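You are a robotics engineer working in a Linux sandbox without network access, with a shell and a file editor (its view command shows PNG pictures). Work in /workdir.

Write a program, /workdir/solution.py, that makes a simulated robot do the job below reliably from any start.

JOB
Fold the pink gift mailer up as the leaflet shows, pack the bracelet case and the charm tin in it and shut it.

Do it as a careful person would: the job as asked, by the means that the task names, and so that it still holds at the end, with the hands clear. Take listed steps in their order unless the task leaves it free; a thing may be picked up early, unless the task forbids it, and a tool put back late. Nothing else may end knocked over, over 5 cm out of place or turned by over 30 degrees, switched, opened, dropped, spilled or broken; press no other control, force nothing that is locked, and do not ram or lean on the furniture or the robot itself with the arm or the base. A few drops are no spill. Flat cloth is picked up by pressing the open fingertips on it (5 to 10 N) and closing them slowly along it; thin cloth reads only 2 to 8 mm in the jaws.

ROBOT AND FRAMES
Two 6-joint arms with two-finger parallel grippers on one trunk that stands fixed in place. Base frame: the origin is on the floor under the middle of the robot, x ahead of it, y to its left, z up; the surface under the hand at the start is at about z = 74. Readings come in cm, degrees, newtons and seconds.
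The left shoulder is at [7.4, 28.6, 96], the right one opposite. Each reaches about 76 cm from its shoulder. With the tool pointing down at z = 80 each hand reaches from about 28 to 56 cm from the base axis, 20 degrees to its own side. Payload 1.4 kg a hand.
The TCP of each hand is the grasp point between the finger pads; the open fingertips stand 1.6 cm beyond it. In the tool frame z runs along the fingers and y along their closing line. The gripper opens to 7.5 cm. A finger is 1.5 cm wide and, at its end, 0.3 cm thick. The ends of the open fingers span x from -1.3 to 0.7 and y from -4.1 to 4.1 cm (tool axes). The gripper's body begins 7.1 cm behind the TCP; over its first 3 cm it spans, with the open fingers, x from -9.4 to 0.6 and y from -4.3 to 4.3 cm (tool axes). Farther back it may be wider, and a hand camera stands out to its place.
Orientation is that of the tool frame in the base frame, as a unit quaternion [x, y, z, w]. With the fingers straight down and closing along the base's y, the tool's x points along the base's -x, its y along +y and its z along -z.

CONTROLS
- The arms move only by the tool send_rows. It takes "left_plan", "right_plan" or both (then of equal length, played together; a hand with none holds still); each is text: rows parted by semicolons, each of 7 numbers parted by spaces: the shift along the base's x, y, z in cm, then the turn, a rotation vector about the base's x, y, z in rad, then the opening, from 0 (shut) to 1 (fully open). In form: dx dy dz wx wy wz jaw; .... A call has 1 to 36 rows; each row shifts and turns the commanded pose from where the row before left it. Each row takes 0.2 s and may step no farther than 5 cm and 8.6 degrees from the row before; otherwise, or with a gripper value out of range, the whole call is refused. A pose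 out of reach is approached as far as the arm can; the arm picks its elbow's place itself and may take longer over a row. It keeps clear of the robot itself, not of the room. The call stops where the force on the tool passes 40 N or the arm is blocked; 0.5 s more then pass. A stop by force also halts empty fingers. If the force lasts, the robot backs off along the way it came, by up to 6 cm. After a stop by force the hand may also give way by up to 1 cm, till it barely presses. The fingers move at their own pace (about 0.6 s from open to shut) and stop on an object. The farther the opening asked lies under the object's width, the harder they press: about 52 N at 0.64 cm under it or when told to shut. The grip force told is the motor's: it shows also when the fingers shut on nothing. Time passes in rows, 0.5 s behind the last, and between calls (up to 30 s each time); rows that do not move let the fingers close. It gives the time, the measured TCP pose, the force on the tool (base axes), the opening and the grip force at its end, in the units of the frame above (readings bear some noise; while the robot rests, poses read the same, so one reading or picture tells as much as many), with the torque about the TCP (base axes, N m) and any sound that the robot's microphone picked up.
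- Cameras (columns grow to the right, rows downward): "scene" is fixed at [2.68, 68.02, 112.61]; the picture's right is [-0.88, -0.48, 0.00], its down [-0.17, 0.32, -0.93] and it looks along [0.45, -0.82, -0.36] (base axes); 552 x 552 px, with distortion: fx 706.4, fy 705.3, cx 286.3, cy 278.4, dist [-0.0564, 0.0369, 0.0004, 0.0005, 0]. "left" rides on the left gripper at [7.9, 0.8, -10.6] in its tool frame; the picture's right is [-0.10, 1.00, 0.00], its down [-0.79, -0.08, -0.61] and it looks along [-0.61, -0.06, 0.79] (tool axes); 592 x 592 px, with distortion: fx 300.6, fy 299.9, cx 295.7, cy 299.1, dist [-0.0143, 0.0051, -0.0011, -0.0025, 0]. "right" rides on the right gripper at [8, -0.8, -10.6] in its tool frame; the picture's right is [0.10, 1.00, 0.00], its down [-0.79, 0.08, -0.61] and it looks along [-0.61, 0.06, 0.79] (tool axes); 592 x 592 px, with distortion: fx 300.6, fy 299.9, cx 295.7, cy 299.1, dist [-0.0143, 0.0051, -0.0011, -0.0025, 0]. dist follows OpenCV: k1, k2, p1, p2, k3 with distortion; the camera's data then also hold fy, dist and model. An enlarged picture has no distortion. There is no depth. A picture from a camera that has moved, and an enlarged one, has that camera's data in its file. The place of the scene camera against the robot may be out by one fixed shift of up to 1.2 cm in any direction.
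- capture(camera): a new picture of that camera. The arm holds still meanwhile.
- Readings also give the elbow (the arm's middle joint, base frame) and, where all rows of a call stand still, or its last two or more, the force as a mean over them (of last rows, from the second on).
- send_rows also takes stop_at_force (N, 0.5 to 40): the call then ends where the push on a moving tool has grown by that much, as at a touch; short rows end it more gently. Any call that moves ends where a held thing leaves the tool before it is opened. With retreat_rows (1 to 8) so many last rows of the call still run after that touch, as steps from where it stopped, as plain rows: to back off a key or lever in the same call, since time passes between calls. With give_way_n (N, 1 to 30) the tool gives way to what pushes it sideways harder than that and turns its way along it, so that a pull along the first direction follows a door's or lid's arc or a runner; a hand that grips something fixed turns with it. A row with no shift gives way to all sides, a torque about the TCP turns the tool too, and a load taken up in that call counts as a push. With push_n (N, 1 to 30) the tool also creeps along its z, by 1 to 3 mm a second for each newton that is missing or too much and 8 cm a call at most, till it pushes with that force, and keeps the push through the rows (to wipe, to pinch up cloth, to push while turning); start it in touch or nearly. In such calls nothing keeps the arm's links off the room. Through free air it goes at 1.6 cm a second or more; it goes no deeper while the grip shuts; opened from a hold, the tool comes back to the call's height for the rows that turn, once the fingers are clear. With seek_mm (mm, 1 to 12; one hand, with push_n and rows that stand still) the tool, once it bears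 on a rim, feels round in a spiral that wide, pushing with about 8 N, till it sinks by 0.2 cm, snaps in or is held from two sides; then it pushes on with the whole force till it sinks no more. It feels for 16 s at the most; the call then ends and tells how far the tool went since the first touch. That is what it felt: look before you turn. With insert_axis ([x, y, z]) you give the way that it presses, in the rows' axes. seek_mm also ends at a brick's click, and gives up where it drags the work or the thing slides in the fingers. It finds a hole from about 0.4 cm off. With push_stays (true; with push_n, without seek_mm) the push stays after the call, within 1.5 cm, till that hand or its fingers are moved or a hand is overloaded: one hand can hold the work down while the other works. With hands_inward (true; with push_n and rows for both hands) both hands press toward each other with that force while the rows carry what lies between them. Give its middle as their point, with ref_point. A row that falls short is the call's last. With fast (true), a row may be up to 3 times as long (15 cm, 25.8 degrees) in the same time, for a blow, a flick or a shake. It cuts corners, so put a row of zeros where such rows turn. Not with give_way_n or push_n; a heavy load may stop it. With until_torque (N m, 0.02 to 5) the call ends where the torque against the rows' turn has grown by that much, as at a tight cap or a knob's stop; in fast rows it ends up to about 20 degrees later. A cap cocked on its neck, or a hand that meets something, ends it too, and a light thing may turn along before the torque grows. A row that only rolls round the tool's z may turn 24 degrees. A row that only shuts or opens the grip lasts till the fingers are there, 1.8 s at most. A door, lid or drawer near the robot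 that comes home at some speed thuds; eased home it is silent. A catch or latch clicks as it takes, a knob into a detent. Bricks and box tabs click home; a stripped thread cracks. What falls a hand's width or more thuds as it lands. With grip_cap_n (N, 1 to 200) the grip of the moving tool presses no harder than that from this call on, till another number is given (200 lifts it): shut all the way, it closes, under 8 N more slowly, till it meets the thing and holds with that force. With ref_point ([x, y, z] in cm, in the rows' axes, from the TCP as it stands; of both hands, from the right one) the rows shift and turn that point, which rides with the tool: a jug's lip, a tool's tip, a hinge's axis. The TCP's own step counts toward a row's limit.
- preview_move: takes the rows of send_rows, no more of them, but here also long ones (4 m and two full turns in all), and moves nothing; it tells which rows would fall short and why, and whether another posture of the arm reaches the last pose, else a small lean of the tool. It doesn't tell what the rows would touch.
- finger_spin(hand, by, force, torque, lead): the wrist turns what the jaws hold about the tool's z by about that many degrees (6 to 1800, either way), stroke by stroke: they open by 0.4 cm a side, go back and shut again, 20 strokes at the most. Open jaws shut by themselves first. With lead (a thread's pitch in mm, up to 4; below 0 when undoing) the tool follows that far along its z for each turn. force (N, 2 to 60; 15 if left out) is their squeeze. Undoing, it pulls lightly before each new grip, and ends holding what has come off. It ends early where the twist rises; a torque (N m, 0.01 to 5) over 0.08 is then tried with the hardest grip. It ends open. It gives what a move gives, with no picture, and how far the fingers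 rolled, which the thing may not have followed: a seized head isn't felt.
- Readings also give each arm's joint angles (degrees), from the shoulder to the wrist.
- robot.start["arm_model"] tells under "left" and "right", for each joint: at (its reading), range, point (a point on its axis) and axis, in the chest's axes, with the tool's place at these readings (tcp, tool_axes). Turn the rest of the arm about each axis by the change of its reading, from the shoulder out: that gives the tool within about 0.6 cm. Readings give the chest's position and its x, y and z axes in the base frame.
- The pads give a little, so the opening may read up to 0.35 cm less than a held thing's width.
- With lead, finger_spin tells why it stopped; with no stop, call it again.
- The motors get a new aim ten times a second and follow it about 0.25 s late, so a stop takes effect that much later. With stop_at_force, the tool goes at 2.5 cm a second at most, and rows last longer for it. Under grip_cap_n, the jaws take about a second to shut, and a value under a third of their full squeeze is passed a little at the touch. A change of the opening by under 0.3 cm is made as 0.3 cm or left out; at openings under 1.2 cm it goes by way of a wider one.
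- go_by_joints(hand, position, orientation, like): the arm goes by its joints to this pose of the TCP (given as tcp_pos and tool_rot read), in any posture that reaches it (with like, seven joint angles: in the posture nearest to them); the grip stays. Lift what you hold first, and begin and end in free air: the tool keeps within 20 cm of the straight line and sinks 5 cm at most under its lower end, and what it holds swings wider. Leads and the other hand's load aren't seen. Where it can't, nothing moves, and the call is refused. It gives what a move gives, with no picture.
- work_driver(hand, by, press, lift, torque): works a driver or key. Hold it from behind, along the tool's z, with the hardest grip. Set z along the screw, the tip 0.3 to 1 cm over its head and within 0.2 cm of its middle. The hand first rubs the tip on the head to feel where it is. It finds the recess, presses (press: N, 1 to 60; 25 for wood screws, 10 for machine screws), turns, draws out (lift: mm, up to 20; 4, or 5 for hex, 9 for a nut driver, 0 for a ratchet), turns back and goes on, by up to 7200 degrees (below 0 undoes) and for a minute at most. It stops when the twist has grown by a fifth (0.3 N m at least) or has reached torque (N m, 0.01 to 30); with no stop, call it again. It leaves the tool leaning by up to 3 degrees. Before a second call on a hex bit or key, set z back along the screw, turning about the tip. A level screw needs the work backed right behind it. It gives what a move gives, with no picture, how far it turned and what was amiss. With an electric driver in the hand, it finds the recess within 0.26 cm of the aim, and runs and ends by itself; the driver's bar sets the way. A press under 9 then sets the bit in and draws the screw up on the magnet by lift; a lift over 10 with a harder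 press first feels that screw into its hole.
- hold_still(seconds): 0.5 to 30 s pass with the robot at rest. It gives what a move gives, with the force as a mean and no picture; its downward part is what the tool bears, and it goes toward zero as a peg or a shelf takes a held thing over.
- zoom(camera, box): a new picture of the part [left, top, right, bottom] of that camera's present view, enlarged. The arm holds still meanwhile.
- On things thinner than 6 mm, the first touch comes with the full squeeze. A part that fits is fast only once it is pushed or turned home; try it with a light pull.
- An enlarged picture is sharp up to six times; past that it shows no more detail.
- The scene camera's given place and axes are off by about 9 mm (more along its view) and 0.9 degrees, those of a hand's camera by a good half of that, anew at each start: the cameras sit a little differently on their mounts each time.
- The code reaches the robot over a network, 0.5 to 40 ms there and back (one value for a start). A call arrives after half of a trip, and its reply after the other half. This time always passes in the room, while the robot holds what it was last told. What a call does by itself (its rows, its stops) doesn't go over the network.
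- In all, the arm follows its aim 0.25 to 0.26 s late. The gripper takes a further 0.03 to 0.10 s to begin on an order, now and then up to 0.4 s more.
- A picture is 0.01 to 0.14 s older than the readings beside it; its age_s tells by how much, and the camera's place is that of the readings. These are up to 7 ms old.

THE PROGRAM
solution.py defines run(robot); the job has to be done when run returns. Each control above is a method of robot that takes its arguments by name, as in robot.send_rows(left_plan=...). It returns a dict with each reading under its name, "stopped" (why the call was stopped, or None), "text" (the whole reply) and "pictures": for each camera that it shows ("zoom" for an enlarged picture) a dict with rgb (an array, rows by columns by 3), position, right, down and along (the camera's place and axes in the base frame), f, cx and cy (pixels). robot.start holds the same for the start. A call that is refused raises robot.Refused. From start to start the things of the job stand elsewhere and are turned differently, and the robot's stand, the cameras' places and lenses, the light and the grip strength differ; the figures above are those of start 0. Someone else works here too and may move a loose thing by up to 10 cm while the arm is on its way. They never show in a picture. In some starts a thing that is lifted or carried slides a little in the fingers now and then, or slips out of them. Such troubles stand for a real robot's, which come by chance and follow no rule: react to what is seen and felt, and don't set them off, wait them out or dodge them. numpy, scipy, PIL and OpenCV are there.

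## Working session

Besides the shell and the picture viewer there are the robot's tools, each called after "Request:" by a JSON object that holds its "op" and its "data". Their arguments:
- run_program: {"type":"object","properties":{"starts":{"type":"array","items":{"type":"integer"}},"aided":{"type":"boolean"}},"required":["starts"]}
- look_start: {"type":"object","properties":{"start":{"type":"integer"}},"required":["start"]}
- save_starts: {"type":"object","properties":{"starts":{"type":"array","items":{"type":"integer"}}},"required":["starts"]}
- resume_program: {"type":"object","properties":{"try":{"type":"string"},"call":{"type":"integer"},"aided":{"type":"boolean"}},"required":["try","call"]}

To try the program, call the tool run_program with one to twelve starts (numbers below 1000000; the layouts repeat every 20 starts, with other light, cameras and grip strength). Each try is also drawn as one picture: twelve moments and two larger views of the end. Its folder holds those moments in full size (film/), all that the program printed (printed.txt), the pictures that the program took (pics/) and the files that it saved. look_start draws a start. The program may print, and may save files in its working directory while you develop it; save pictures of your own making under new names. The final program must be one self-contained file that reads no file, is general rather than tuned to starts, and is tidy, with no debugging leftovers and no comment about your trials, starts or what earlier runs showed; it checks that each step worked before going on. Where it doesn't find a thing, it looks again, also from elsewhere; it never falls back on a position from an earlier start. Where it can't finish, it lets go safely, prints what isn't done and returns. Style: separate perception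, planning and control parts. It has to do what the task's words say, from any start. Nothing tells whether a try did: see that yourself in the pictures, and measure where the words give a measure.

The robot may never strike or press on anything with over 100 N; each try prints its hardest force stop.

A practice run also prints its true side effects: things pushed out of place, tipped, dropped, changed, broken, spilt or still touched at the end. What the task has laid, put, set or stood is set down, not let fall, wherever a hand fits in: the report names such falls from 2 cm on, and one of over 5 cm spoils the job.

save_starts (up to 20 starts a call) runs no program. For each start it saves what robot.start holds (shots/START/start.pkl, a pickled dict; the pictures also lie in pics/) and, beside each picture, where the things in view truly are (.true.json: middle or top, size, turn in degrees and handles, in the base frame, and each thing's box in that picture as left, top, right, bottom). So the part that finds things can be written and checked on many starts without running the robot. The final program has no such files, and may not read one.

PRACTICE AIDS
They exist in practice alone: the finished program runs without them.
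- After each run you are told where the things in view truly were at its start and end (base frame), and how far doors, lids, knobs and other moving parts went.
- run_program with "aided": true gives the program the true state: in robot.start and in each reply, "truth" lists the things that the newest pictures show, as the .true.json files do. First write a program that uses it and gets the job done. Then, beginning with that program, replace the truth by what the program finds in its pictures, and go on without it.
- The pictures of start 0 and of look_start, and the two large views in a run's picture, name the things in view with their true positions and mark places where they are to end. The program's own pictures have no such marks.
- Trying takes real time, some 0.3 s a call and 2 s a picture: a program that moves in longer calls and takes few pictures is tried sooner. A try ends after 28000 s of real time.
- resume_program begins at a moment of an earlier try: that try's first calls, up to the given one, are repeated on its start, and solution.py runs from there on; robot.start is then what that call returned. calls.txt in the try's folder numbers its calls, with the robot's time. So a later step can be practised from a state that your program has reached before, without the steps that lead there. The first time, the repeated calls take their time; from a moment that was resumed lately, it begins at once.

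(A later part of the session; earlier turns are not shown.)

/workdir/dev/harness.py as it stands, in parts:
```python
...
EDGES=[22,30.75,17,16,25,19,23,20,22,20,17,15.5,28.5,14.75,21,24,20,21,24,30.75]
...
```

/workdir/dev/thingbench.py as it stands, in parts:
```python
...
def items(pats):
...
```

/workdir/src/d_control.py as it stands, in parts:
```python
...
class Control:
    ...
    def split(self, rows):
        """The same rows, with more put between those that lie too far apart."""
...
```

```bash
cd /workdir; cat src/f_packing.py src/g_job.py
```

```text
CARRY_HEIGHT = 8.8


class Packer(Folder):
    """Sliding things and the mailer about on the table, and packing."""

    def in_mailer(self, points, mailer=None):
        """Places on the table in the mailer's axes."""
        x, y, yaw = self.pose if mailer is None else mailer
        return (np.asarray(points) - (x, y)) @ turn(EZ, yaw)[:2, :2]

    def shoulder_bearing(self, hand, place):
        dx, dy = self.control.arms[hand].points[0][:2] - place
        return np.degrees(np.arctan2(dy, dx))

    def obstacles(self, besides=None):
        """Points on all that a hand has to keep clear of while it handles one thing."""
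        card = surface_points(self.estimate.frames(), 0.5)
        others = [np.c_[thing.corners(*seen), np.full(len(thing.outline), TABLE + thing.height)]
                  for thing, seen in self.sightings.items() if thing is not besides]
        return np.vstack([card[card[:, 2] > TABLE + 0.8], self.room.stand_points(), *others])

    def first_possible(self, hand, choices, obstacles):
        """The first of (choice, stations) whose stations are all within reach and clear."""
        for choice, stations in choices:
            if all(not touches(station, obstacles) and self.control.reaches(hand, station) for station in stations):
                return choice
        return None

    def base_height(self, place):
        """The height of what a thing lies on."""
        card = surface_points(self.estimate.frames(), 0.5)
        return CARD * (np.linalg.norm(card - (*place, TABLE), axis=1).min() < 1.0)

    def find_thing(self, thing):
        """Looks at a thing from close by; where it has gone, looks about for it."""
        hand = thing.hand
        self.park(OTHER[hand])
        self.rise(hand)
        for _ in range(3):
            if thing in self.sightings:
                place = self.sightings[thing][0]
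                bearing = self.shoulder_bearing(hand, place)
                for swerve in (0, -OWN[hand] * 50):
                    views = [on_table((*place, 1), bearing + 180 + swerve, lean, bearing, JAW, ref=SIGHT) for lean in range(0, 60, 8)]
                    view = self.first_possible(hand, [(view, [view]) for view in views], self.obstacles(thing))
                    if view and self.note_things([self.picture_from(hand, view)], [thing]):
                        if np.linalg.norm(self.sightings[thing][0] - place) < 4:
                            return self.sightings[thing]
                        break
                else:
                    del self.sightings[thing]
            else:
                self.note_things(self.pictures_of_table(), [thing])
        raise Trouble(f"the {thing.name} is not to be seen")

    def slide_thing(self, thing, goal):
        """Draws a thing over the table with a fingertip on its top."""
        hand, (place, _) = thing.hand, self.sightings[thing]
        bearing, top = self.shoulder_bearing(hand, place), thing.height + self.base_height(place)
        ahead = 0.3 * thing.width / 2 * unit(goal - place)

        def press(spot, height, grip, push=(0, 0, 0)):
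            return on_table((*spot + ahead, top + height), *grip, bearing, 0, push)

        grips = [(bearing + 180, lean) for lean in (0, 10, 20, 30)] + [(bearing + OWN[hand] * 90, lean) for lean in (0, 20, 38, 46, 54)]
        grip = self.first_possible(hand, [(grip, [press(spot, height, grip) for spot in (place, goal) for height in (-1, 5)])
                                          for grip in grips], self.obstacles(thing))
        if grip is None:
            raise Trouble(f"the {thing.name} is out of reach")
        self.come_over(hand, press(place, 5, grip), max(self.travel_height(), TABLE + 7))
        self.control.move(hand, press(place, 1.5, grip), grip_cap_n=200)
        lift = self.control.bear_down(hand, press(place, 0, grip, (0, 0, -12)), 0.9)
        shares = np.linspace(0, 1, 2 + int(np.linalg.norm(goal - place) / 2))[1:]
        drag = (*4 * unit(goal - place), -12)
        self.control.press_along(hand, [press(place + share * (goal - place), 0, grip, drag) for share in shares], lift, chunk=2)
        self.control.move(hand, press(goal, 0.8, grip), press(goal, 5, grip), step=1)
        self.sightings[thing] = (goal, self.sightings[thing][1])

    def in_the_way(self, thing, place, goal):
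        """Whether a thing would meet the mailer on its way to a pose, or the hands that work at its ends there."""
        card = surface_points(panel_frames(np.eye(4), self.estimate.angles), 1.0)[:, :2]
        swept = min(np.linalg.norm(card - self.in_mailer(place, self.pose + share * (goal - self.pose)), axis=1).min()
                    - (2.5 if share > 0.5 else 5 * share) for share in np.linspace(0.1, 1, 10))
        u, v = self.in_mailer(place, goal)
        return swept < thing.radius or (abs(u) < 5 + thing.radius and -37 - thing.radius < v < 24 + thing.radius)

    def clear_way(self, goal):
        for thing in THINGS:
            for _ in range(3):
                if thing not in self.sightings or not self.in_the_way(thing, self.sightings[thing][0], goal):
                    break
                place = spot = self.find_thing(thing)[0]
                outward = vec(0, np.sign(place[1] - goal[1] + 6))
                while self.in_the_way(thing, spot, goal):
                    spot = spot + outward
                if spot is not place:
                    self.slide_thing(thing, spot + 2 * outward)
                    self.find_thing(thing)

    def slide_mailer(self, goal):
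        """Draws the mailer over the table with a fingertip near a corner of its floor and one near a corner of its lid."""
        start, control, force = self.pose, self.control, 12
        corners = {"left": ((6.8, 5.8), (-6.8, 5.8), (5, 3.5), (-5, 3.5), (0, 0)),
                   "right": ((-6.5, -25.8), (6.5, -25.8), (-4, -24), (4, -24), (0, -19))}

        def press(hand, share, height, grip, push=0):
            (spot, heading, lean), s = grip, OWN[hand]
            point, here, there = (self.at((*spot, 0), 0, mailer=start + part * (goal - start)).point[:2] for part in (share, 0, 1))
            drag = 0.45 * unit(there - here) * min(4 * share, np.linalg.norm(there - here), 1)
            return on_table((*point, CARD + height), -s * heading, lean, s * (180 - heading), 0, push * vec(*drag, -1))

        grips, lifts, walls = {}, {}, self.obstacles()
        for hand in HANDS:
            choices = [(spot, heading, lean) for spot in corners[hand] for lean in (16, 8, 24) for heading in (70, 90, 50, 110)]
            grips[hand] = self.first_possible(hand, (
                (grip, [press(hand, share, height, grip) for share in (0, 1) for height in (-1, 7)])
                for grip in choices if not touches(press(hand, 0, 0, grip), walls, margin=1.0)), self.room.stand_points())
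            if grips[hand] is None:
                raise Trouble("the mailer is out of reach")
        self.park("right")
        for hand, grip in grips.items():
            self.come_over(hand, press(hand, 0, 4, grip), max(self.travel_height(), TABLE + 5))
            control.move(hand, press(hand, 0, 1.6, grip))
            control.settle(hand, press(hand, 0, 1.6, grip), tries=1)
            lifts[hand] = control.bear_down(hand, press(hand, 0, 0, grip, force), 1.0)
        count = 3 + int(max(np.abs(goal - start) / (2, 2, 5)))
        for share in np.linspace(0, 1, count)[1:]:
            control.move_both(step=0.6, **{hand: [press(hand, share, lifts[hand], grip, force)] for hand, grip in grips.items()})
            for hand in HANDS:
                lifts[hand] += np.clip((control.force(hand)[2] - force) / 35, -0.3, 0.4)
        control.move_both(step=1, **{hand: [press(hand, 1, height, grip) for height in (1, 4)] for hand, grip in grips.items()})
        self.estimate.place(goal, 1.5, 5)

    def holds(self, thing):
        return abs(self.control.opening(thing.hand) - thing.width + 0.15) < 0.6

    def packed(self, thing):
        """Whether a thing lies within the tray, clear of where the wings and the flap go."""
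        if thing not in self.sightings:
            return False
        u, v = self.in_mailer(thing.corners(*self.sightings[thing])).T
        return np.abs(u).max() < 7.3 and np.abs(v + 0.2).max() < 5.8

    def room_for(self, thing):
        """The best place for a thing in the tray (mailer axes)."""
        if thing is CASE or not self.packed(CASE):
            return vec(2.8, -0.2) if thing is CASE else vec(-3.7, -0.2)
        case = self.in_mailer(CASE.corners(*self.sightings[CASE])).astype(np.float32)
        spots = [(u, v) for u in np.arange(-4.2, 4.3, 0.6) for v in np.arange(-2.6, 2.3, 0.6)]
        return vec(*max(spots, key=lambda s: min(-cv2.pointPolygonTest(case, s, True), 3.8) - 0.05 * np.hypot(*s)))

    def plan_carry(self, thing):
        """Heading of the pick, lean, and heading of the put; None if the thing cannot be taken where it lies."""
        hand, (place, yaw), spot = thing.hand, self.sightings[thing], self.room_for(thing)
        facing = self.shoulder_bearing(hand, place) + 180
        if thing is CASE:
            picks, puts, leans = (facing + wrap(yaw - facing, 180), facing + wrap(yaw - facing, 180) + 180), (90,), (22, 28, 14, 5)
        else:
            picks, puts, leans = facing + vec(0, -30, 30, -60, 60, -90), (0, -90, -45, 45), (12, 22, 0)
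        low = 0.6 + self.base_height(place)
        return self.first_possible(hand, (
            ((pick, lean, put), [on_table((*place, z), pick, lean, pick + 180, JAW) for z in (low, 9)]
             + [self.at((*spot, z), put, lean, put + 180, thing.width + 0.8) for z in (0.9, 9)])
            for lean in leans for pick in picks for put in puts), self.obstacles(thing))

    def take(self, thing, heading, lean):
        """Grips a thing low by its sides; says whether that worked."""
        hand, control, (place, yaw) = thing.hand, self.control, self.sightings[thing]
        self.come_over(hand, on_table((*place, 9), heading, lean, heading + 180, JAW), max(self.travel_height(), TABLE + 9))
        control.move(hand, on_table((*place, 5.5), heading, lean, heading + 180, JAW), grip_cap_n=200)
        if self.note_things([control.picture(hand)], [thing]):
            if np.linalg.norm(self.sightings[thing][0] - place) > 1.5:
                return False
            heading += wrap(self.sightings[thing][1] - yaw, 180) * (thing is CASE)
            place = self.sightings[thing][0]
        low = on_table((*place, 0.4 + 0.01 * lean + self.base_height(place)), heading, lean, heading + 180, JAW)
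        control.move(hand, low.shifted(2.5 * EZ))
        control.settle(hand, low.shifted(2.5 * EZ), tries=1, within=0.3)
        control.move(hand, control.station[hand].shifted(-2.5 * EZ), step=1)
        if carry(control.pose(hand), TIP)[2] < low.point[2] + 0.9:
            control.settle(hand, low)
            control.grip(hand, 0)
        if not self.holds(thing):
            self.let_go(hand, JAW)
        return self.holds(thing)

    def carry_in(self, thing, heading, lean):
        """Sets the thing in the hand down in the tray; goes no farther with it once it has slipped out."""
        hand, control, spot = thing.hand, self.control, self.room_for(thing)

        def over(z):
            return self.at((*spot, z), heading, lean, heading + 180, 0)

        control.move(hand, control.station[hand].shifted((TABLE + CARRY_HEIGHT - control.station[hand].point[2]) * EZ), step=2)
        if self.holds(thing):
            control.swing(**{hand: over(CARRY_HEIGHT)})
        if self.holds(thing):
            control.settle(hand, over(CARRY_HEIGHT))
            control.move(hand, control.station[hand].shifted((2.5 - CARRY_HEIGHT) * EZ), step=2)
        if self.holds(thing):
            control.move(hand, over(0.75 + 0.01 * lean), step=0.6)
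            control.settle(hand, over(0.75 + 0.01 * lean))
            self.sightings[thing] = (over(0).point[:2], self.pose[2] + heading)
        control.grip(hand, thing.width + 0.8, rows=4)
        self.rise(hand)

    def pack(self, thing):
        """Carries a thing into the tray, or first draws it to where it can be taken."""
        hand, control = thing.hand, self.control
        place, _ = self.find_thing(thing)
        if self.packed(thing):
            return
        plan = self.plan_carry(thing)
        if plan is None:
            handy = vec(max(36, self.room.edge + 8), OWN[hand] * np.clip(abs(place[1]), 38, 44))
            self.slide_thing(thing, place + np.clip(handy - place, -16, 16))
            return
        pick, lean, put = plan
        if not self.take(thing, pick, lean):
            return
        taken_at = control.station[hand]
        with self.checked(hand, 0):
            try:
                self.carry_in(thing, put, lean)
            except Trouble:
                if self.holds(thing):
                    self.come_over(hand, taken_at, TABLE + CARRY_HEIGHT)
                    control.move(hand, taken_at, step=1.5)
                raise
        self.find_thing(thing)


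MOST_TRIES = 7


class Job(Packer):
    """The order of the work: each step is chosen by what the last look showed."""

    def __init__(self, robot):
        super().__init__(robot)
        self.overbend = {}
        self.tries = Counter()
        self.calibrated = False

    def bring_mailer(self, hand, places, needs):
        """Slides the mailer square to the robot, to where a hand reaches some places and the stands leave room.

        Each need is a stretch along the mailer's y and how far beyond its middle it must be free there.
        """
        def fault(pose, margin):
            x, y, yaw = pose
            room = max([self.room.edge + 8.5 - x] + [x + free - self.room.depth(y + a, y + b) for a, b, free in needs])
            reached = all(self.control.reaches(hand, self.at(*place, mailer=pose + (shift, 0, 0)))
                          for place in places for shift in {-margin, margin})
            return max(room + margin, 0) + 10 * (not reached) + (abs(yaw) > 4 or not 3.5 < y < 14)

        if fault(self.pose, 0.3) == 0:
            return
        goal = min((vec(x, y, 0) for x in np.arange(30, 44, 0.5) for y in (6, 8, 10, 12)),
                   key=lambda pose: 10 * fault(pose, 1.4) + abs(pose[0] - 38.5) + 0.5 * pose[1])
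        for _ in range(3):
            if fault(self.pose, 0.3) <= fault(goal, 0.9):
                break
            self.clear_way(goal)
            with self.checked("left", -3):
                self.slide_mailer(goal)

    def bring_side(self, side):
        places = [((side * 11.5, 4, 0.5), -90, 4.5, 90 - side * 90, JAW, (0, 0, -28)), ((side * 15.9, 5.5, 0.6), -90, 22, 90 + 5 * side)]
        self.bring_mailer("left", places, [(-13, 25, 17 if side > 0 else 13.8), (-28, -13, 13.6)])

    def bring_wing(self, side):
        places = [((side * 10.3, -22, 0.5), 90, 4.5, 90 - side * 90, JAW, (0, 0, -28)), ((side * 15, -23.5, 0.6), 90, 36, -90)]
        self.bring_mailer("right", places, [(-30, -15, 15.3 if side > 0 else 11), (-13, 13, 12)])

    def bring_ear(self, side, end):
        places = [((side * 11.4, end * y, z), -end * 90, 38, end * 90) for y, z in ((12, 2.5), (12, 9))]
        self.bring_mailer(HANDS[::end][0], places, [(-13, 25, 13.3), (-28, -13, 13.1)])

    def bring_lid(self):
        places = [((0, -29, 2.3), 0, 90 - self.angle("flap"), -90), ((0, -21, 16.5), 0, -16, -90)]
        self.bring_mailer("right", places, [(-33, 13, 11)])

    def bend_for(self, hinge, rest, most):
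        """How far to bend a crease for it to rest at an angle; farther each time it has come back short."""
        if hinge in self.overbend:
            self.overbend[hinge] += np.clip((rest - self.angle(hinge)) / 0.657, 3, 8) * (self.angle(hinge) > rest - 20)
        return int(min(self.overbend.setdefault(hinge, 10 + rest / 0.657), most))

    def set_out(self):
        self.bring_side(1)
        self.calibrate()
        self.calibrated = True

    def lift_inner(self):
        with self.checked("left", 6, {"inner": (0, 24)}):
            self.park("right")
            self.lift_edge("left", Crease(0, INNER_Y, 90, 5.47), 0)

    def fold_side(self, side):
        hinge = SIDES[side] + " side"
        self.bring_side(side)
        if self.angle(hinge) < 5:
            with self.checked("left", 0, {hinge: (0, 24)}, side):
                self.park("right")
                self.lift_edge("left", Crease(side * SIDE_X, 4, 90 - side * 90, 5.73), -90)
        if self.angle(hinge) >= 5:
            with self.checked("left", 0, {hinge: (0, 100)}, side):
                self.come_over("left", self.at((side * 15, 6, 3), -90, 22, 90, 0))
                self.hold_down("right", 0, -6, 70, 25, -100)
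                self.fold_over("left", Crease(side * SIDE_X, 5.5, 90 - side * 90, 5.73), -90, 22, 90 + 5 * side,
                               min(self.angle(hinge), 55), self.bend_for(hinge, 83, 150))

    def fold_ear(self, side, end):
        hinge = f"{SIDES[side]} {'front' if end > 0 else 'back'} ear"
        sweeper, holder = HANDS[::end]
        self.bring_ear(side, end)
        start, stop = max(self.angle(hinge) - 12, 0), self.bend_for(hinge, 91 if end > 0 else 96, 162)
        with self.checked(sweeper, end * 4, {hinge: (0, 120), **({} if self.locked else {SIDES[side] + " side": (66, 96)})}, side):
            self.come_over(sweeper, self.at((side * 11, end * 13, 9), -end * 90, 35, end * 90, 0))
            if self.locked:
                self.pinch_front()
            else:
                self.grip_side(holder, side, -end * 4.5)
            self.sweep_ear(sweeper, side, end, start, stop)
            self.rise(sweeper)
            self.let_go(holder)

    def fold_front(self):
        clicks = self.control.clicks
        with self.checked("right", -3, {name + " back ear": (50, 110) for name in SIDES.values()}):
            try:
                self.roll_front()
                self.press_tabs(clicks)
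                self.control.grip("left", 2.5, rows=4)
                self.let_go("left", 6)
            finally:
                self.locked = self.control.clicks > clicks
                if self.locked:
                    for hinge, angle in zip(TRAY, (90, 87, 93, 89, 89, 90, 90)):
                        self.estimate.expect(hinge, angle, 0.5)
                else:
                    self.estimate.expect("front", 52, 4)
                    self.unsure.update(front=(0, 70), roll=(0, 60), inner=(6, 90))

    def fold_wing(self, side):
        hinge = SIDES[side] + " wing"
        self.bring_wing(side)
        if self.angle(hinge) < 5:
            with self.checked("right", -18, {hinge: (0, 24)}, side):
                self.park("left")
                self.lift_edge("right", Crease(side * WING_X, -22, 90 - side * 90, 4.9), 90)
        if self.angle(hinge) >= 5:
            with self.checked("right", -18, {hinge: (0, 120)}, side):
                self.come_over("right", self.at((side * 14, -23.5, 3), 90, 36, -90, 0))
                self.hold_down("left", 0, -17, -90, 38, 90)
                self.fold_over("right", Crease(side * WING_X, -23.5, 90 - side * 90, 4.9), 90, 36, -90,
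                               min(self.angle(hinge), 55), self.bend_for(hinge, 93, 165))

    def fold_flap(self):
        crease = Crease(0, FLAP_Y, -90, 4.78)
        if self.angle("flap") < 5:
            with self.checked("right", -24, {"flap": (0, 24)}):
                self.park("left")
                self.lift_edge("right", crease, 0)
        if self.angle("flap") >= 5:
            with self.checked("right", -24, {"flap": (0, 100)}):
                self.come_over("right", self.at((0, -33, 3), 0, 25, -90, 0))
                self.hold_down("left", 0, -17, -90, 38, 90)
                self.fold_over("right", crease, 0, 25, -90, min(self.angle("flap"), 55), self.bend_for("flap", 65, 130))
            self.bring_lid()

    def shut(self):
        with self.checked("left", 0):
            self.park("right")
            self.pinch_front()
            if self.lid_lies():
                self.lift_lid()
                self.look("right", -17, {"back": (0, 28), "lid": (-4, 20), "flap": (40, 84)}, alone=False)
            if self.lid_lies():
                raise Trouble("the lid did not stay up")
            self.unsure.update({"back": (10, 94), "lid": (0, 94), "flap": (40, 100), "far wing": (40, 100), "near wing": (40, 100)})
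            self.raise_back()
            self.close_lid()
            for hinge in self.unsure:
                self.estimate.expect(hinge, 90, 3)

    def short_of(self, hinge, angle):
        """Whether a crease needs more folding; a little less will do once it has been tried three times."""
        return self.angle(hinge) < angle - 3 * max(self.tries[f"fold the {hinge}"] - 2, 0)

    def next_step(self):
        """The first step of the leaflet that is not done, as its name and how to do it; None at the end."""
        if self.room is None:
            return "find the blank", self.survey
        if self.lost:
            return "find the mailer again", self.find_mailer
        if not self.calibrated:
            return "lay out the blank", self.set_out
        if not self.locked and self.angle("inner") < 4:
            return "lift the inner wall", self.lift_inner
        for side, name in SIDES.items():
            if self.short_of(name + " side", 72):
                return f"fold the {name} side", lambda: self.fold_side(side)
        if self.angle("back") < 30:
            for end, word, least in ((1, "front", 81), (-1, "back", 89 if self.locked else 70)):
                for side, name in SIDES.items():
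                    if self.short_of(f"{name} {word} ear", least):
                        return f"fold the {name} {word} ear", lambda: self.fold_ear(side, end)
            if not self.locked:
                return "roll the front wall", self.fold_front
            for side, name in SIDES.items():
                if self.short_of(name + " wing", 88):
                    return f"fold the {name} wing", lambda: self.fold_wing(side)
            if self.short_of("flap", 54):
                return "fold the flap", self.fold_flap
            for thing in THINGS:
                if not self.packed(thing):
                    return f"pack the {thing.name}", lambda: self.pack(thing)
        if self.angle("back") + self.angle("lid") < 172:
            return "shut the lid", self.shut
        return None

    def work(self):
        """Does step after step; returns the name of the one at which it had to give up, if any."""
        while step := self.next_step():
            name, do = step
            self.tries[name] += 1
            if self.tries[name] > MOST_TRIES:
                return name
            try:
                do()
            except Trouble as trouble:
                print(f"Could not {name}: {trouble}.")
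                self.back_off()
                self.lost = True
        return None


def run(robot):
    job = Job(robot)
    undone = job.work()
    with suppress(Trouble):
        job.park(*HANDS)
    print(f"Not done: {undone}, and the steps after it." if undone else "The mailer is folded, packed and shut.")
```

```bash
cd /workdir; grep -n "^class \|^def \|    def " src/c_perception.py; sed -n '/^class Room/,/^class Thing/p' src/c_perception.py; cat dev/harness.py
```

```text
6:class Picture:
9:    def __init__(self, data, hand, joints, tool, opening):
19:    def project(self, pose, points):
30:    def on_plane(self, pose, pixels, height):
37:    def inside(self, pixels, border=0):
41:    def contrast(self):
44:    def gripper_mask(self):
53:    def top_view(self, pose, image, grid, fill=0.0):
60:def sample(image, pixels):
64:def level_grid(centre, half, cell, height):
71:def channels(rgb, blur=1.0):
75:def card_or_wood(rgb):
88:def find_fingertip(picture, near):
113:def draw_panel_map():
125:def panel_at(points):
130:def surface_points(frames, spacing):
137:def edge_samples(spacing=0.4):
154:def first_hit(frames, eye, points):
166:class Outline:
169:    def __init__(self, picture, camera, frames, wanted=None):
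192:class Contrast:
195:    def __init__(self, picture):
203:    def across(self, outline, reach):
211:    def nearest(self, outline, reach):
220:def search_mailer(views, angles, centre, reach, yaws, cell=0.5):
242:class Room:
247:    def __init__(self, views, mailer):
268:    def find_edge(self, lines, seen, mailer):
278:    def stand_points(self):
283:    def depth(self, y_from, y_to):
288:class Thing:
291:    def __init__(self, name, hand, outline, height):
295:    def corners(self, place, yaw):
298:    def find(self, picture, camera):
304:def clusters(mask, gap, least):
311:class Case(Thing):
318:    def sightings(self, picture, camera):
337:class Tin(Thing):
342:    def shadow(self, place, eye):
348:    def sightings(self, picture, camera):
376:class Estimate:
387:    def __init__(self, arms):
396:    def floor(self):
401:    def angles(self):
404:    def frames(self):
407:    def index(self, hinge):
410:    def spread(self, hinge):
413:    def sag(self, hand):
417:    def arm_errors(self, hand, joints, errors=None):
424:    def correction(self, hand, joints, errors=None):
430:    def camera(self, picture, state=None):
438:    def mounted(picture, errors):
444:    def reset(self, index, value, spread):
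449:    def expect(self, hinge, angle, spread):
452:    def loosen(self, shift, yaw):
456:    def slacken(self, hinge, spread):
459:    def place(self, pose, shift, yaw):
464:    def see_fingertips(self, picture):
472:        def pixels(state):
487:    def camera_slopes(self, picture):
498:    def edge_slopes(self, picture, camera, camera_slopes, frames, outline):
510:    def fit_edges(self, picture, reaches, wanted=None):
531:    def views(self, pictures):
536:    def fit_pose(self, pictures, wanted=None):
549:    def sweep(self, views, hinge, low, high, wanted):
551:        def score(angle):
561:    def track(self, pictures, changed):
563:        def riding(hinges):
class Room:
    """How far the table is free: from its near edge to the stands behind."""

    CELL = 0.25

    def __init__(self, views, mailer):
        grid = level_grid((42, 0), 44, self.CELL, TABLE)
        self.x, self.y = grid[:, 0, 0], grid[0, :, 1]
        seen, table, steps = [], [], []
        for picture, camera in views:
            r, g, b = channels(picture.rgb)
            green = cv2.dilate((g > r + 12).astype(np.uint8), np.ones((21, 21))) > 0
            clear = picture.top_view(camera, ~(picture.gripper_mask() | green), grid) > 0.99
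            colours = np.log(picture.top_view(camera, picture.rgb, grid) + 20)
            step = np.linalg.norm(np.roll(colours, 1, 0) - np.roll(colours, -2, 0), axis=2)
            plain = picture.top_view(camera, card_or_wood(picture.rgb), grid)
            seen.append(clear)
            table.append(clear & (np.abs(plain) > 0.5))
            steps.append(np.minimum(step, 0.4) * clear)
        count = np.sum(seen, 0)
        blocked = (count > 0) & ~np.any(table, 0) & (self.x > mailer[0])[:, None]
        blocked = cv2.morphologyEx(blocked.astype(np.uint8), cv2.MORPH_OPEN, np.ones((3, 5)))
        self.stands = np.where(blocked.any(0), self.x[blocked.argmax(0)], self.x[-1])
        lines = np.sum(steps, 0) / np.maximum(count, 1)
        self.edge = self.find_edge(lines, count > 0, mailer)

    def find_edge(self, lines, seen, mailer):
        """The farthest long straight line between the robot and the mailer's middle."""
        rows, columns = np.arange(len(self.x))[:, None], np.arange(len(self.y))
        strength = np.zeros(len(self.x))
        for slope in np.arange(-0.15, 0.151, 0.005):
            along = np.clip(rows + np.round(slope * self.y / self.CELL).astype(int), 0, len(self.x) - 1)
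            strength = np.maximum(strength, (lines[along, columns] ** 0.5).sum(1) / np.maximum(seen[along, columns].sum(1), 150))
        strength[(self.x > mailer[0] - 8) | (self.x < 10)] = 0
        return self.x[strength > 0.85 * strength.max()].max()

    def stand_points(self):
        """Points that fill the room which the stands may take up."""
        return np.array([(x + 0.12 * z + back, y, TABLE + z) for x, y in zip(self.stands[::6], self.y[::6])
                         for z in range(0, 28, 3) for back in range(0, 18, 3)])

    def depth(self, y_from, y_to):
        """The nearest x that a stand reaches within a stretch of y."""
        return self.stands[(self.y >= y_from) & (self.y <= y_to)].min()


class Thing:
import sys, glob, pickle, os, time, traceback
import numpy as np
np.set_printoptions(precision=2, suppress=True, linewidth=200)
for f in sorted(glob.glob('/workdir/src/*.py')): exec(compile(open(f).read(), f, 'exec'), globals())
TN={'left side':'far side','right side':'near side','left front ear':'far front ear','right front ear':'near front ear','left back ear':'far back ear','right back ear':'near back ear','front wall':'front','wall top':'roll','inner wall':'inner','back wall':'back','lid':'lid','lid flap':'flap','left lid wing':'far wing','right lid wing':'near wing'}
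SH={'far side':'fS','near side':'nS','far front ear':'fFE','near front ear':'nFE','far back ear':'fBE','near back ear':'nBE','front':'F','roll':'R','inner':'I','back':'B','lid':'L','flap':'Fl','far wing':'fW','near wing':'nW'}
LOG=None
def log(*a):
    global LOG
    if LOG is None: LOG=open('log.txt','w')
    print(*a,file=LOG,flush=True)
class Spy:
    """Wraps the robot: counts calls, keeps the truth, logs sounds."""
    def __init__(s,r): s.r=r; s.start=r.start; s.Refused=r.Refused; s.n=0; s.T={}; s.fresh=set(); s.note(r.start); s.t=0
    def note(s,o):
        s.fresh=set()
        for t in o.get('truth',[]):
            n=t['name'].replace('pink gift mailer ',''); n=TN.get(n,n); s.T[n]=t; s.fresh.add(n)
        s.t=o.get('t',getattr(s,'t',0))
    def __getattr__(s,k):
        f=getattr(s.r,k)
        def g(**kw):
            o=f(**kw); s.n+=1; s.note(o)
            if o.get('stopped'): log('  STOP',s.n,o['stopped'][:90],o['left_force'],o['right_force'])
            for l in o['text'].split('\n'):
                if any(w in l for w in ('sound','short','heard','click','reach','thud')): log('  TEXT',s.n,l[:260])
            return o
        return g
    def ang(s): return {h:s.T[h]['now'] for h in HINGES if h in s.T}
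    def box(s):
        m=s.T['pink gift mailer']; return np.array(m['centre']),(m['yaw']%360)-180
    def line(s,only=None):
        if 'pink gift mailer' not in s.T: return ''
        c,y=s.box(); b='box %.1f %.1f %.1f y%.0f t%.0f | '%(*c,y,s.T['pink gift mailer']['tilt']); k=np.r_[c,y/4,s.T['pink gift mailer']['tilt']/4]
        if np.abs(k-s.__dict__.get('lastbox',0)).max()<0.15: b='| '
        else: s.lastbox=k
        return b+' '.join('%s=%.0f%s'%(SH[h],a,'' if h in s.fresh else '?') for h,a in s.ang().items() if abs(a-s.__dict__.setdefault('seen',{}).get(h,0))>0.9 and not s.seen.update({h:a}))
REC=[]
def show(c,tag,*hands):
    out=''
    REC.append(dict(tag=tag,reading={k:v for k,v in c.reading.items() if k not in('pictures','truth','text')},aimed=dict(c.aimed))); pickle.dump((REC,c.arms),open('rec.pkl','wb'))
    for h in hands:
        B=invert(c.estimate.floor); st=c.station[h]; p=carry(B@c.pose(h),st.ref); a=carry(B,st.point); out+=' %s%s lag%s F%s'%(h[0],(p+(0,0,0.15)).round(1),(p-a).round(1),(B[:3,:3]@c.force(h)).round(0))+(' w%.2f g%.0f'%(c.opening(h),c.reading[h+'_grasp_force']) if c.opening(h)>0.1 else '')
    log('#%d %s'%(c.robot.n,tag),out,c.robot.line())
def checkpoint(obj,c,name):
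    """Saves the program's state at the present call, for resume_program."""
    r=c.robot; c.robot=None
    try: pickle.dump(dict(obj=obj,n=r.n,T=r.T),open(f'ck_{name}.pkl','wb'))
    finally: c.robot=r
    log('CHECKPOINT',name,'call',r.n)
def restore(robot,path):
    d=pickle.load(open(path,'rb')); r=Spy(robot); r.n=d['n']; r.T={**d['T'],**r.T}; o=d['obj']; c=getattr(o,'control',o); c.robot=r
    if not hasattr(c,'station'): c.station={h:Station(c.estimate.correction(h,c.aimed[h])@c.sent[h],c.jaw[h]*7.5) for h in HANDS}
    return o,r
def tool(at,heading,lean=0,toward=0,ref=TIP):
    R=turn(vec(-sin(toward),cos(toward),0),lean)@turn(EZ,heading)@FINGERS_DOWN
    return frame(R,np.asarray(at,float)-R@ref)
def M(c,at,heading,lean=0,toward=0,ref=TIP,jaw=None,push=(0,0,0)):
    """Station given in mailer axes, z from the table."""
    x,y,_,_,_,yaw=c.estimate.mean[c.estimate.POSE]
    return Station(frame(turn(EZ,yaw),(x,y,TABLE))@tool(at,heading,lean,toward,ref),jaw,turn(EZ,yaw)@np.array(push,float),ref)
def sync(c):
    cen,yaw=c.robot.box(); e=c.estimate; e.mean[54:56]=cen[:2]; e.mean[59]=yaw
def both(c,step=3.0,rest=0,**kw):
    opts={k:kw.pop(k) for k in list(kw) if k not in HANDS}
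    paths={h:c.rows(h,ps,step) for h,ps in kw.items()}
    return c.play({h:p+p[-1:]*rest for h,p in paths.items()},**opts)
def job_from(robot,path):
    o,r=restore(robot,path)
    if isinstance(o,Control):
        j=Job.__new__(Job); j.control=o; j.estimate=o.estimate; o=j
    return o,o.control,r
def sync(c):
    r=c.robot; cen,yaw=r.box(); e=c.estimate; e.mean[54:56]=cen[:2]
    if abs(wrap(e.mean[59]-yaw))>0.7: e.mean[59]=yaw
    for h,a in r.ang().items(): e.mean[e.index(h)]=a

TRACK=[]
_play=Control.play
def _spy_play(self,paths,*a,**kw):
    last={h:self.aimed[h] for h in paths}
    sl=self.__dict__.setdefault('dev_slack',{h:np.zeros(6) for h in HANDS})
    for h,p in paths.items():
        for st,q in p: sl[h]=np.clip(sl[h]+(q-last[h])/0.6,-1,1); last[h]=q
    _play(self,paths,**kw)
    who=traceback.extract_stack()[-3].name
    for h in paths: TRACK.append((h,who,self.aimed[h],sl[h].copy(),self.joints(h),self.arms[h].gravity(self.joints(h)),self.force(h)))
    pickle.dump(TRACK,open('track.pkl','wb'))
Control.play=_spy_play

def overlay(e,p,scale=1):
    im=cv2.resize(p.rgb[...,::-1],None,fx=scale,fy=scale,interpolation=cv2.INTER_CUBIC).copy(); o=Outline(p,e.camera(p),e.frames())
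    for q,op in zip(o.pixels,o.open): cv2.circle(im,tuple(np.round(((q+0.5)*scale-0.5)*16).astype(int).tolist()),14,(0,255,0) if op else (255,255,0),-1,cv2.LINE_AA,4)
    return im
def sheet(ims,cols,out='/tmp/a.png',size=None):
    ims=[cv2.resize(i,size,interpolation=cv2.INTER_AREA) if size else i for i in ims]
    while len(ims)%cols: ims.append(np.zeros_like(ims[0]))
    cv2.imwrite(out,np.vstack([np.hstack(ims[i:i+cols]) for i in range(0,len(ims),cols)]))
def sync(c):
    r=c.robot; cen,yaw=r.box(); e=c.estimate; e.mean[48:50]=cen[:2]
    if abs(wrap(e.mean[50]-yaw))>0.7: e.mean[50]=yaw
    for h,a in r.ang().items(): e.mean[e.index(h)]=a

# ---------------- generic dev hooks
CFG=dict(override=True,mock=False,n=0)
def where():
    fr=[f for f in traceback.extract_stack() if '/src/' in f.filename and 'control' not in f.filename and f.name!='<lambda>']
    return '%s:%d'%(fr[-1].name,fr[-1].lineno) if fr else ''
def _logged_play(self,paths,*a,**kw):
    try: _play(self,paths,*a,**kw)
    finally:
        if not CFG['mock']:
            out=''; B=invert(self.estimate.floor)
            for h in paths:
                st=self.station[h]; p=carry(B@self.pose(h),st.ref); a=carry(B,st.point)
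                if 'lift_edge' in where(): out+=' r%.1f/%.1f'%tuple(np.degrees(np.arcsin(q[2,1])) for q in (st.pose,self.pose(h)))
                out+=' %s%s lag%s F%s'%(h[0],(p+(0,0,0.15)).round(1),(p-a).round(1),(B[:3,:3]@self.force(h)).round(0))+(' w%.2f g%.0f'%(self.opening(h),self.reading[h+'_grasp_force']) if 0.1<self.opening(h)<7.4 else '')
            log('  #%d %s'%(self.robot.n,where()),re.sub(r'\[ +','[',re.sub(r' +',' ',out)),self.robot.line())
Control.play=_logged_play
_track=Estimate.track; _fit_pose=Estimate.fit_pose; _note=Mover.note_things
def _dev_track(e,pictures,changed):
    r=CFG['job'].control.robot
    if CFG['mock']:
        for h in changed:
            a=e.angles[h]
            if a==90 and h in ('back','lid'): continue
            e.expect(h,{'inner':9,'back':8,'lid':3}.get(h, a if a>60 and 'ear' not in h else 92 if 'ear' in h else 13 if changed[h][1]<50 else 80 if 'side' in h else 93 if 'wing' in h else 65),1)
        return True
    pre=(e.mean.copy(),e.cov.copy()); ok=_track(e,pictures,changed); CFG['n']+=1
    for p in pictures: p.__dict__.pop('contrast',None)
    pickle.dump(dict(pre=pre,arms=e.arms,pictures=pictures,changed=changed,T=dict(r.T),fresh=set(r.fresh),where=where(),post=e.mean.copy()),open('look_%03d.pkl'%r.n,'wb'))
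    s='LOOK #%d %s %s'%(r.n,pictures[0].hand,'ok' if ok else 'FAILED')
    if 'pink gift mailer' in r.T:
        cen,yaw=r.box(); s+=' pose%s err%s'%(e.mean[e.POSE].round(1),(e.mean[e.POSE]-np.r_[cen[:2],yaw]).round(1))
        for h,a in r.ang().items():
            d=e.angles[h]-a
            if h in changed or abs(d)>2.5: s+=' %s=%.0f(%+.1f%s)'%(SH[h],a,d,'' if h in r.fresh else '?')
            if CFG['override'] and abs(d)>4 and h in r.fresh: e.expect(h,a,1); s+='!!'
    else: s+=' pose%s '%e.mean[e.POSE].round(1)+' '.join('%s=%.0f'%(SH[h],e.angles[h]) for h in changed)
    log(s); return ok
Estimate.track=_dev_track
def _dev_note(j,pictures,things):
    r=j.control.robot
    if CFG['mock']:
        for th in things:
            if th not in j.sightings and th.name in r.T: j.sightings[th]=(vec(*r.T[th.name]['centre'][:2]),r.T[th.name]['yaw'])
        return things
    seen=_note(j,pictures,things); views=j.estimate.views(pictures)
    for p in pictures: p.__dict__.pop('contrast',None)
    pickle.dump(dict(views=views,names=[t.name for t in things],T=dict(r.T),where=where()),open('thing_%03d.pkl'%r.n,'wb'))
    for th in things:
        s='THING #%d %s %s'%(r.n,th.name,j.sightings[th][0].round(1) if th in seen else 'NOT SEEN')
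        if th in seen and th.name in r.T: t=r.T[th.name]; s+=' err%s %.0f tilt%s'%((j.sightings[th][0]-t['centre'][:2]).round(1),wrap(j.sightings[th][1]-t['yaw'],180),t['tilt'])
        log(s)
    return seen
Mover.note_things=_dev_note
def save_job(j,name):
    c=j.control; r=c.robot; c.robot=None; S=j.sightings; j.sightings={t.name:v for t,v in S.items()}; rd=c.reading; c.reading={k:v for k,v in rd.items() if k not in('pictures','truth')}
    try: pickle.dump(dict(obj=j,n=r.n,T=r.T),open('ck_%03d.pkl'%r.n,'wb'))
    finally: c.robot=r; j.sightings=S; c.reading=rd
def load_job(robot,path):
    d=pickle.load(open(path,'rb')); r=Spy(robot); r.n=d['n']; r.T={**d['T'],**r.T}; j=d['obj']; j.control.robot=r
    j.sightings={t:j.sightings[t.name] for t in THINGS if t.name in j.sightings}
    for k,v in dict(unsure={},lost=False,surveys=1,tries=Counter(),calibrated=True).items(): j.__dict__.setdefault(k,v)
    return j
def begin(robot,ck=None,**cfg):
    j=load_job(robot,ck) if ck else Job(Spy(robot))
    CFG.update(job=j,mock=type(robot).__name__=='Mock',**cfg)
    if CFG['mock']: mock_perception(j)
    return j
def mock_perception(j):
    r=j.control.robot
    def fit_pose(e,pictures,wanted=None):
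        if j.room is None: cen,yaw=r.box(); e.place((*cen[:2],yaw),1,1)
        return True
    Estimate.fit_pose=fit_pose
    class R(Room):
        def __init__(s,views,pose):
            import __main__; i=__main__.START; s.y=np.arange(-44,44,0.25); E=EDGES[i]; s.edge=E; s.stands=np.where(s.y>-32,E+35.5,86)
    globals()['Room']=R; globals()['save_job']=lambda *a:None
    Packer.holds=lambda s,t:True
    _press=Folder.__dict__.get('_press',Folder.press_tabs); Folder._press=_press
    def press(s,c): _press(s,c); s.control.clicks+=1
    Folder.press_tabs=press
EDGES=[22,30.75,17,16,25,19,23,20,22,20,17,15.5,28.5,14.75,21,24,20,21,24,30.75]
class Halt(BaseException): pass
_next=Job.next_step; _back=Mover.back_off
def _dev_next(j):
    step=_next(j)
    if step is None: log('DONE #%d t=%.0f'%(j.control.robot.n,j.control.robot.t)); return None
    save_job(j,''); log('STEP #%d %s  t=%.0f'%(j.control.robot.n,step[0],j.control.robot.t),j.pose.round(1))
    if CFG.get('until') and CFG['until'] in step[0]: raise Halt
    if j.tries[step[0]]>=CFG['tries']: log('GIVE UP',step[0]); raise Halt
    return step
def _dev_back(j):
    t=sys.exc_info()[1]; log('TROUBLE #%d'%j.control.robot.n,str(t)[:110],' > '.join('%s:%d'%(f.name,f.lineno) for f in traceback.extract_tb(t.__traceback__) if '/src/' in f.filename))
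    CFG['troubles']-=1
    if CFG['troubles']<0: raise Halt
    _back(j)
Job.next_step=_dev_next; Mover.back_off=_dev_back
def drive(j,until=None,tries=4,troubles=2):
    CFG.update(until=until,tries=tries,troubles=troubles)
    try: log('LEFT',j.work()); j.park(*HANDS)
    except Halt: pass
```

```bash
cd /workdir; cat dev/mock.py dev/allmock.sh dev/clear.py dev/sum.sh dev/brief.sh; ls runs | tail -8
```

```text
"""Dry run of solution.py on a purely kinematic robot (blank pictures): catches crashes and reach faults."""
import sys,os,pickle,json,runpy
sys.path.insert(0,'/workdir/dev')
from harness import *
from clear import *
CONTROL=[None]
_play=Control.play
def play(self,*a,**k): CONTROL[0]=self; return _play(self,*a,**k)
Control.play=play
class Mock:
    class Refused(Exception): pass
    def __init__(s,i,ck=None):
        s.start=pickle.load(open(f'/workdir/shots/{i}/start.pkl','rb')); T={}
        for c in ['scene','left','right']:
            for t in json.load(open(f'/workdir/shots/{i}/pics/000_{c}.true.json'))['things']: T[t['name']]=t
        s.start['truth']=list(T.values()); s.cur={k:v for k,v in s.start.items() if k!='pictures'}
        s.arms={h:Arm(s.start['arm_model'][h],np.array(s.start['chest position'])) for h in HANDS}
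        s.mount={h:invert(s.pose(h))@Picture(s.start['pictures'][h],h,0,0,0).pose for h in HANDS}
        if ck:
            s.start['truth']=[]
            o=pickle.load(open(ck,'rb'))['obj']; c=getattr(o,'control',o); s.cur={k:v for k,v in c.reading.items() if k not in('pictures','truth')}
        s.cur['text']=''; s.cur['stopped']=None; s.P={h:s.pose(h) for h in HANDS}
    def pose(s,h): return frame(Rotation.from_quat(s.cur[h+'_tool_rot']).as_matrix(),s.cur[h+'_tcp_pos'])
    def send_rows(s,left_plan=None,right_plan=None,**kw):
        s.cur=dict(s.cur); s.k=getattr(s,'k',0)+1
        R={h:np.array([[float(v) for v in r.split()] for r in pl.split(';')]) for h,pl in (('left',left_plan),('right',right_plan)) if pl}
        q={h:np.array(s.cur[h+'_joint angles'])[JOINTS] for h in HANDS}; n=len(next(iter(R.values()))); assert n<=36; G=[]
        for k in range(n):
            for h in R:
                r=R[h][k]; assert np.linalg.norm(r[:3])<=5 and np.degrees(np.linalg.norm(r[3:6]))<=8.6 and 0<=r[6]<=1,r
                s.P[h]=frame(cv2.Rodrigues(r[3:6])[0]@s.P[h][:3,:3],s.P[h][:3,3]+r[:3]); q[h],_=s.arms[h].solve(s.P[h],q[h],0)
            C={h:s.arms[h].chain(q[h]) for h in HANDS}
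            G.append((hand_gap(C['left'],C['right']),min(body_gap(C[h]) for h in R),min(np.vstack(hull(C[h][0],0)[1:])[:,2].min() for h in R)-TABLE))
        G=np.min(G,0)
        if (G<(4.0,2.0,0.7)).any():
            fr=[f for f in traceback.extract_stack() if 'planning' in f.filename or 'solution' in f.filename]
            print('CLOSE call',s.k,list(R),'hands %.1f body %.1f table %.1f'%tuple(G),' > '.join('%s:%d'%(f.name,f.lineno) for f in fr))
        for h in R:
            s.cur[h+'_tcp_pos']=s.P[h][:3,3].tolist(); s.cur[h+'_tool_rot']=Rotation.from_matrix(s.P[h][:3,:3]).as_quat().tolist()
            s.cur[h+'_joint angles']=np.insert(q[h],2,0).tolist(); s.cur[h+'_grip_width']=R[h][-1,6]*7.5
            s.cur.pop(h+'_mean force',None); st=CONTROL[0].station[h]; s.cur[h+'_force']=list(-st.push+(0,0,10*(not st.push.any() and any(f.name=='feel_down' for f in traceback.extract_stack()))))
            if any(f.name=='lift_edge' for f in traceback.extract_stack()): s.cur[h+'_grip_width']=max(6.5,s.cur[h+'_grip_width'])
        s.cur['t']+=0.2*n+0.5
        return s.cur
    def hold_still(s,seconds): return s.cur
    def go_by_joints(s,hand,**k): s.P[hand]=s.pose(hand); return s.cur
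    def capture(s,camera):
        p=dict(s.start['pictures'][camera]); p['rgb']=p['rgb']*0+100
        if camera!='scene':
            T=s.P[camera]@s.mount[camera]; p.update(position=T[:3,3],right=T[:3,0],down=T[:3,1],along=T[:3,2])
        return dict(text='',stopped=None,pictures={camera:p,'zoom':p})
    def zoom(s,camera,box): return s.capture(camera)
if __name__=='__main__':
    sys.argv[2:]=[os.path.abspath(a) for a in sys.argv[2:]]; D=os.environ.get('MOCKDIR','/tmp/mock'); os.makedirs(D,exist_ok=True); os.chdir(D)
    START=int(sys.argv[1]); runpy.run_path(os.environ.get('SOL','/workdir/solution.py'))['run'](Mock(int(sys.argv[1]),sys.argv[2] if len(sys.argv)>2 else None)); print('mock ok')
#!/bin/bash
cd /workdir
one(){ MOCKDIR=/tmp/mock_$1 python3 dev/mock.py $1 > /tmp/mock_$1.out 2>&1; }
for i in "$@"; do one $i & if (( $(jobs -r | wc -l) >= 2 )); then wait -n; fi; done; wait
for i in "$@"; do echo "== $i: $(grep -E 'STEP' /tmp/mock_$i/log.txt | sed 's/.*\[/[/' | uniq | tail -n +2 | tr -d '\n' | tr -s ' ') $(grep -E 'TROUBLE|GIVE|DONE' /tmp/mock_$i/log.txt| cut -c1-170) n=$(grep -c STEP /tmp/mock_$i/log.txt)"; awk '/CLOSE/{for(i=1;i<=NF;i++){if($i=="hands")h=$(i+1); if($i=="body")b=$(i+1); if($i=="table")t=$(i+1)} if(h<3.5||b<1||t<0.7)print} /Error|Traceback/{print}' /tmp/mock_$i.out | head -3; done
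from harness import *
X=[-5.69,-8.76,2.9,3.48,3.92,0.07,5.48,4.84,4.05]
def seg(a,b,n=14): return a+(b-a)*np.linspace(0,1,n)[:,None]
def balls(T,P,x=X):
    a=carry(T,(x[0],0,x[1])); b=carry(T,(x[2],0,x[3]))
    return np.vstack([np.c_[seg(a,b),np.linspace(x[4],x[5],14)],np.c_[seg(P[2],P[3]),np.full(14,x[6])],np.c_[seg(P[3],P[4],5),np.full(5,x[7])],np.c_[seg(P[4],P[5],4),np.full(4,x[8])]])
def hand_gap(a,b):
    A,C=balls(*a[:2]),balls(*b[:2]); return (np.linalg.norm(A[:,None,:3]-C[None,:,:3],axis=2)-A[:,3:]-C[None,:,3]).min()
def body_gap(a):
    T,P=a[:2]; pts=np.array([T[:3,3],P[5],P[4],P[3]]); return (pts[:,0]-vec(17.8,20.5,20.5,20.5)).min()
def hull(T,jaw):
    """corner points of fingers, body and camera"""
    p=[FINGER_HULL*(1,s,1)+(0,s*jaw/2,0) for s in (1,-1)]
    p=[np.c_[q[:,0],np.clip(q[:,1],-4.3,4.3),np.minimum(q[:,2],1.6)] for q in p]
    body=[(x,y,z) for x in (-9.4,0.6) for y in (-4.3,4.3) for z in (-7.1,-10.1)]
    cam=[(x,y,z) for x in (6,11) for y in (-3,3) for z in (-9,-13)]
    return carry(T,np.vstack(p)),carry(T,body),carry(T,cam)
if __name__=='__main__':
    out,arms=pickle.load(open('/workdir/runs/010_start14/probe.pkl','rb')); g=[]
    for kind,k,p,why,lp,lq,j in out:
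        if k is None or 'body' not in why or k<1: continue
        q,m=arms['right'].solve(p,arms['right'].rest)
        if m<0.1: g.append(body_gap(arms['right'].chain(q)))
    print(np.percentile(g,[0,5,25,50,75,95,100]))
#!/bin/bash
# summary of the last N run folders
cd /workdir; for d in ${@:-$(ls -d runs/$(ls runs | tail -1 | cut -c1-3)_*)}; do echo "=== $d"; grep "STEP\|LOOK\|THING\|TROUBLE\|STOP\|TEXT\|GIVE\|DONE\|LEFT" $d/log.txt | grep -v "held thing left" | sed 's/ pose\[[^]]*\]//; s/  */ /g; s/\[ /[/g; s/ ok//; s/ tilt0//' | awk '/^STEP/{printf "\n%s",substr($0,6); next}{sub(/^LOOK /,""); sub(/ (left|right) /," "); printf " |%s",substr($0,1,230)}END{print ""}'; tail -4 $d/printed.txt | cut -c1-200; done
#!/bin/bash
# compact log: drops travel lines and all but the last line of repeated source lines
cd /workdir; d=${1:-$(ls -d runs/* | tail -1)}; echo $d
grep -v "picture_from\|park:\|rise:\|come_over" $d/log.txt | awk -v keep="${KEEP:-zzz}" '{if($2==p && $0 !~ keep && $0 ~ /\| $/){l=$0; next} if(l)print l; l=""; p=$2; print}' | cut -c1-170; tail -3 $d/printed.txt
055_start14
056_start14
057_start14
058_start1
058_start34
059_start1
059_start13
060_start12
```

```bash
cd /workdir; python3 - <<'E'
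import json,glob
for i in range(20):
    T={}
    for c in ['scene','left','right']:
        for t in json.load(open(f'/workdir/shots/{i}/pics/000_{c}.true.json'))['things']: T[t['name']]=t
    print(i,[(n[:14],[round(v,1) for v in t['centre']],[round(v,1) for v in t['size']],round(t['yaw'])) for n,t in T.items() if 'leaflet' in n])
print([n for n in T])
E
cat dev/fittrunk.py | head -40; ls runs/*/thing_021.pkl
```

```text
0 []
1 []
2 []
3 []
4 []
5 []
6 []
7 [('mailer leaflet', [67.3, -10.3, 87.3], [42.0, 19.3, 26.5], -90)]
8 []
9 []
10 []
11 [('mailer leaflet', [59.0, -23.9, 87.3], [42.0, 19.3, 26.5], -96)]
12 []
13 []
14 []
15 []
16 []
17 []
18 []
19 []
['pink gift mailer', 'bracelet case', 'pink gift mailer inside', 'charm tin', 'pink gift mailer right front ear', 'pink gift mailer right side', 'pink gift mailer front wall', 'pink gift mailer wall top', 'pink gift mailer inner wall', 'pink gift mailer right back ear', 'pink gift mailer back wall', 'pink gift mailer left front ear', 'pink gift mailer left side', 'pink gift mailer right lid wing', 'pink gift mailer left back ear', 'pink gift mailer lid']
import sys; sys.path.insert(0,'/workdir/dev')
from harness import *
from scipy.optimize import least_squares
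out,arms=pickle.load(open('/workdir/runs/060_start12/probe.pkl','rb')); D=[]
for n,(h,a,P,t) in enumerate(out):
    m=re.search(r'row (\d+): ([^;]*); short by ([\d.]+)',t)
    if not m or 'body' not in m.group(2) or int(m.group(1))<2: continue
    p=P[int(m.group(1))-1].copy(); p[0,3]+=min(float(m.group(3)),0.7); q,miss=arms[h].solve(P[0],arms[h].rest); q,miss=arms[h].solve(p,q,0)
    if miss<0.1: T,Q,_=arms[h].chain(q); D.append((h,a,T,Q,7.5*(n%4>=2)))
print(len(D))
def parts(T,Q,jaw):
    return dict(tip=carry(T,[(0,jaw/2,1.6),(0,-jaw/2,1.6)]),body=carry(T,[(x,y,z) for x in (-9.4,0.6) for y in (-4.3,4.3) for z in (-7.1,-10.1)]),cam=carry(T,[(9,0,-11.5)]),p3=Q[3:4],p4=Q[4:5],p5=Q[5:6],fore=(0.75*Q[3]+0.25*Q[2])[None])
if __name__=='__main__':
  for h,a,T,Q,jaw in sorted(D,key=lambda d:-d[2][0,3])[::5]:
    pp=parts(T,Q,jaw); print(h[0],np.round(a).astype(int),'tcp%.1f'%T[0,3],' '.join('%s %.1f/%.0f'%(k,*v[v[:,0].argmin()][[0,2]]) for k,v in pp.items()))
runs/058_start1/thing_021.pkl
runs/059_start1/thing_021.pkl
runs/059_start13/thing_021.pkl
```

```bash
cd /workdir; python3 - <<'E'
import sys; sys.path.insert(0,'/workdir/dev')
from harness import *
S={}
for f in sorted(glob.glob('runs/*/ck_*.pkl'))+sorted(glob.glob('runs/*/look_*.pkl')):
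    i=int(f.split('start')[1].split('/')[0].split('_')[0])%20
    if i in S and len(S[i])>1: continue
    try: d=pickle.load(open(f,'rb'))
    except Exception as e: continue
    for n,t in d.get('T',{}).items():
        if 'leaflet' in n: S.setdefault(i,{})[n]=(np.round(t['centre'],1).tolist(),np.round(t['size'],1).tolist(),round(t['yaw']))
for i in sorted(S): print(i,EDGES[i],S[i])
E
ls runs/059_start13 | head -30; cat runs/059_start13/printed.txt | head
```

```text
1 30.75 {'folding leaflet': ([75.1, 44.0, 87.3], [42.0, 19.3, 26.5], 90), 'mailer leaflet': ([78.2, -5.2, 87.3], [42.0, 19.3, 26.5], -83)}
13 14.75 {'folding leaflet': ([60.1, 24.0, 87.3], [42.0, 19.3, 26.5], 90), 'mailer leaflet': ([64.9, -21.5, 87.3], [42.0, 19.3, 26.5], -86)}
14 21 {'mailer leaflet': ([67.3, -9.7, 87.3], [42.0, 19.3, 26.5], -110), 'folding leaflet': ([65.3, 39.0, 87.3], [42.0, 19.3, 26.5], 90)}
calls.txt
ck_000.pkl
ck_021.pkl
ck_098.pkl
ck_123.pkl
ck_178.pkl
ck_292.pkl
ck_376.pkl
ck_430.pkl
ck_485.pkl
ck_506.pkl
ck_560.pkl
ck_580.pkl
ck_626.pkl
ck_682.pkl
ck_768.pkl
ck_824.pkl
ck_856.pkl
ck_867.pkl
ck_877.pkl
ck_906.pkl
film
film.png
log.txt
look_071.pkl
look_123.pkl
look_149.pkl
look_178.pkl
look_198.pkl
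look_234.pkl
Backing off: a move was cut short: left hand out of reach, approached as far as the arm can.
Backing off: a move was cut short: stopped in row 3 (left hand): the arm was blocked (forearm on something outside); the commanded pose is now the measured one.
Could not pack the charm tin: a move was cut short: left hand out of reach, approached as far as the arm can.
Could not find the mailer again: the left hand cannot reach its place.
Could not pack the charm tin: a move was cut short: left hand out of reach, approached as far as the arm can.
```

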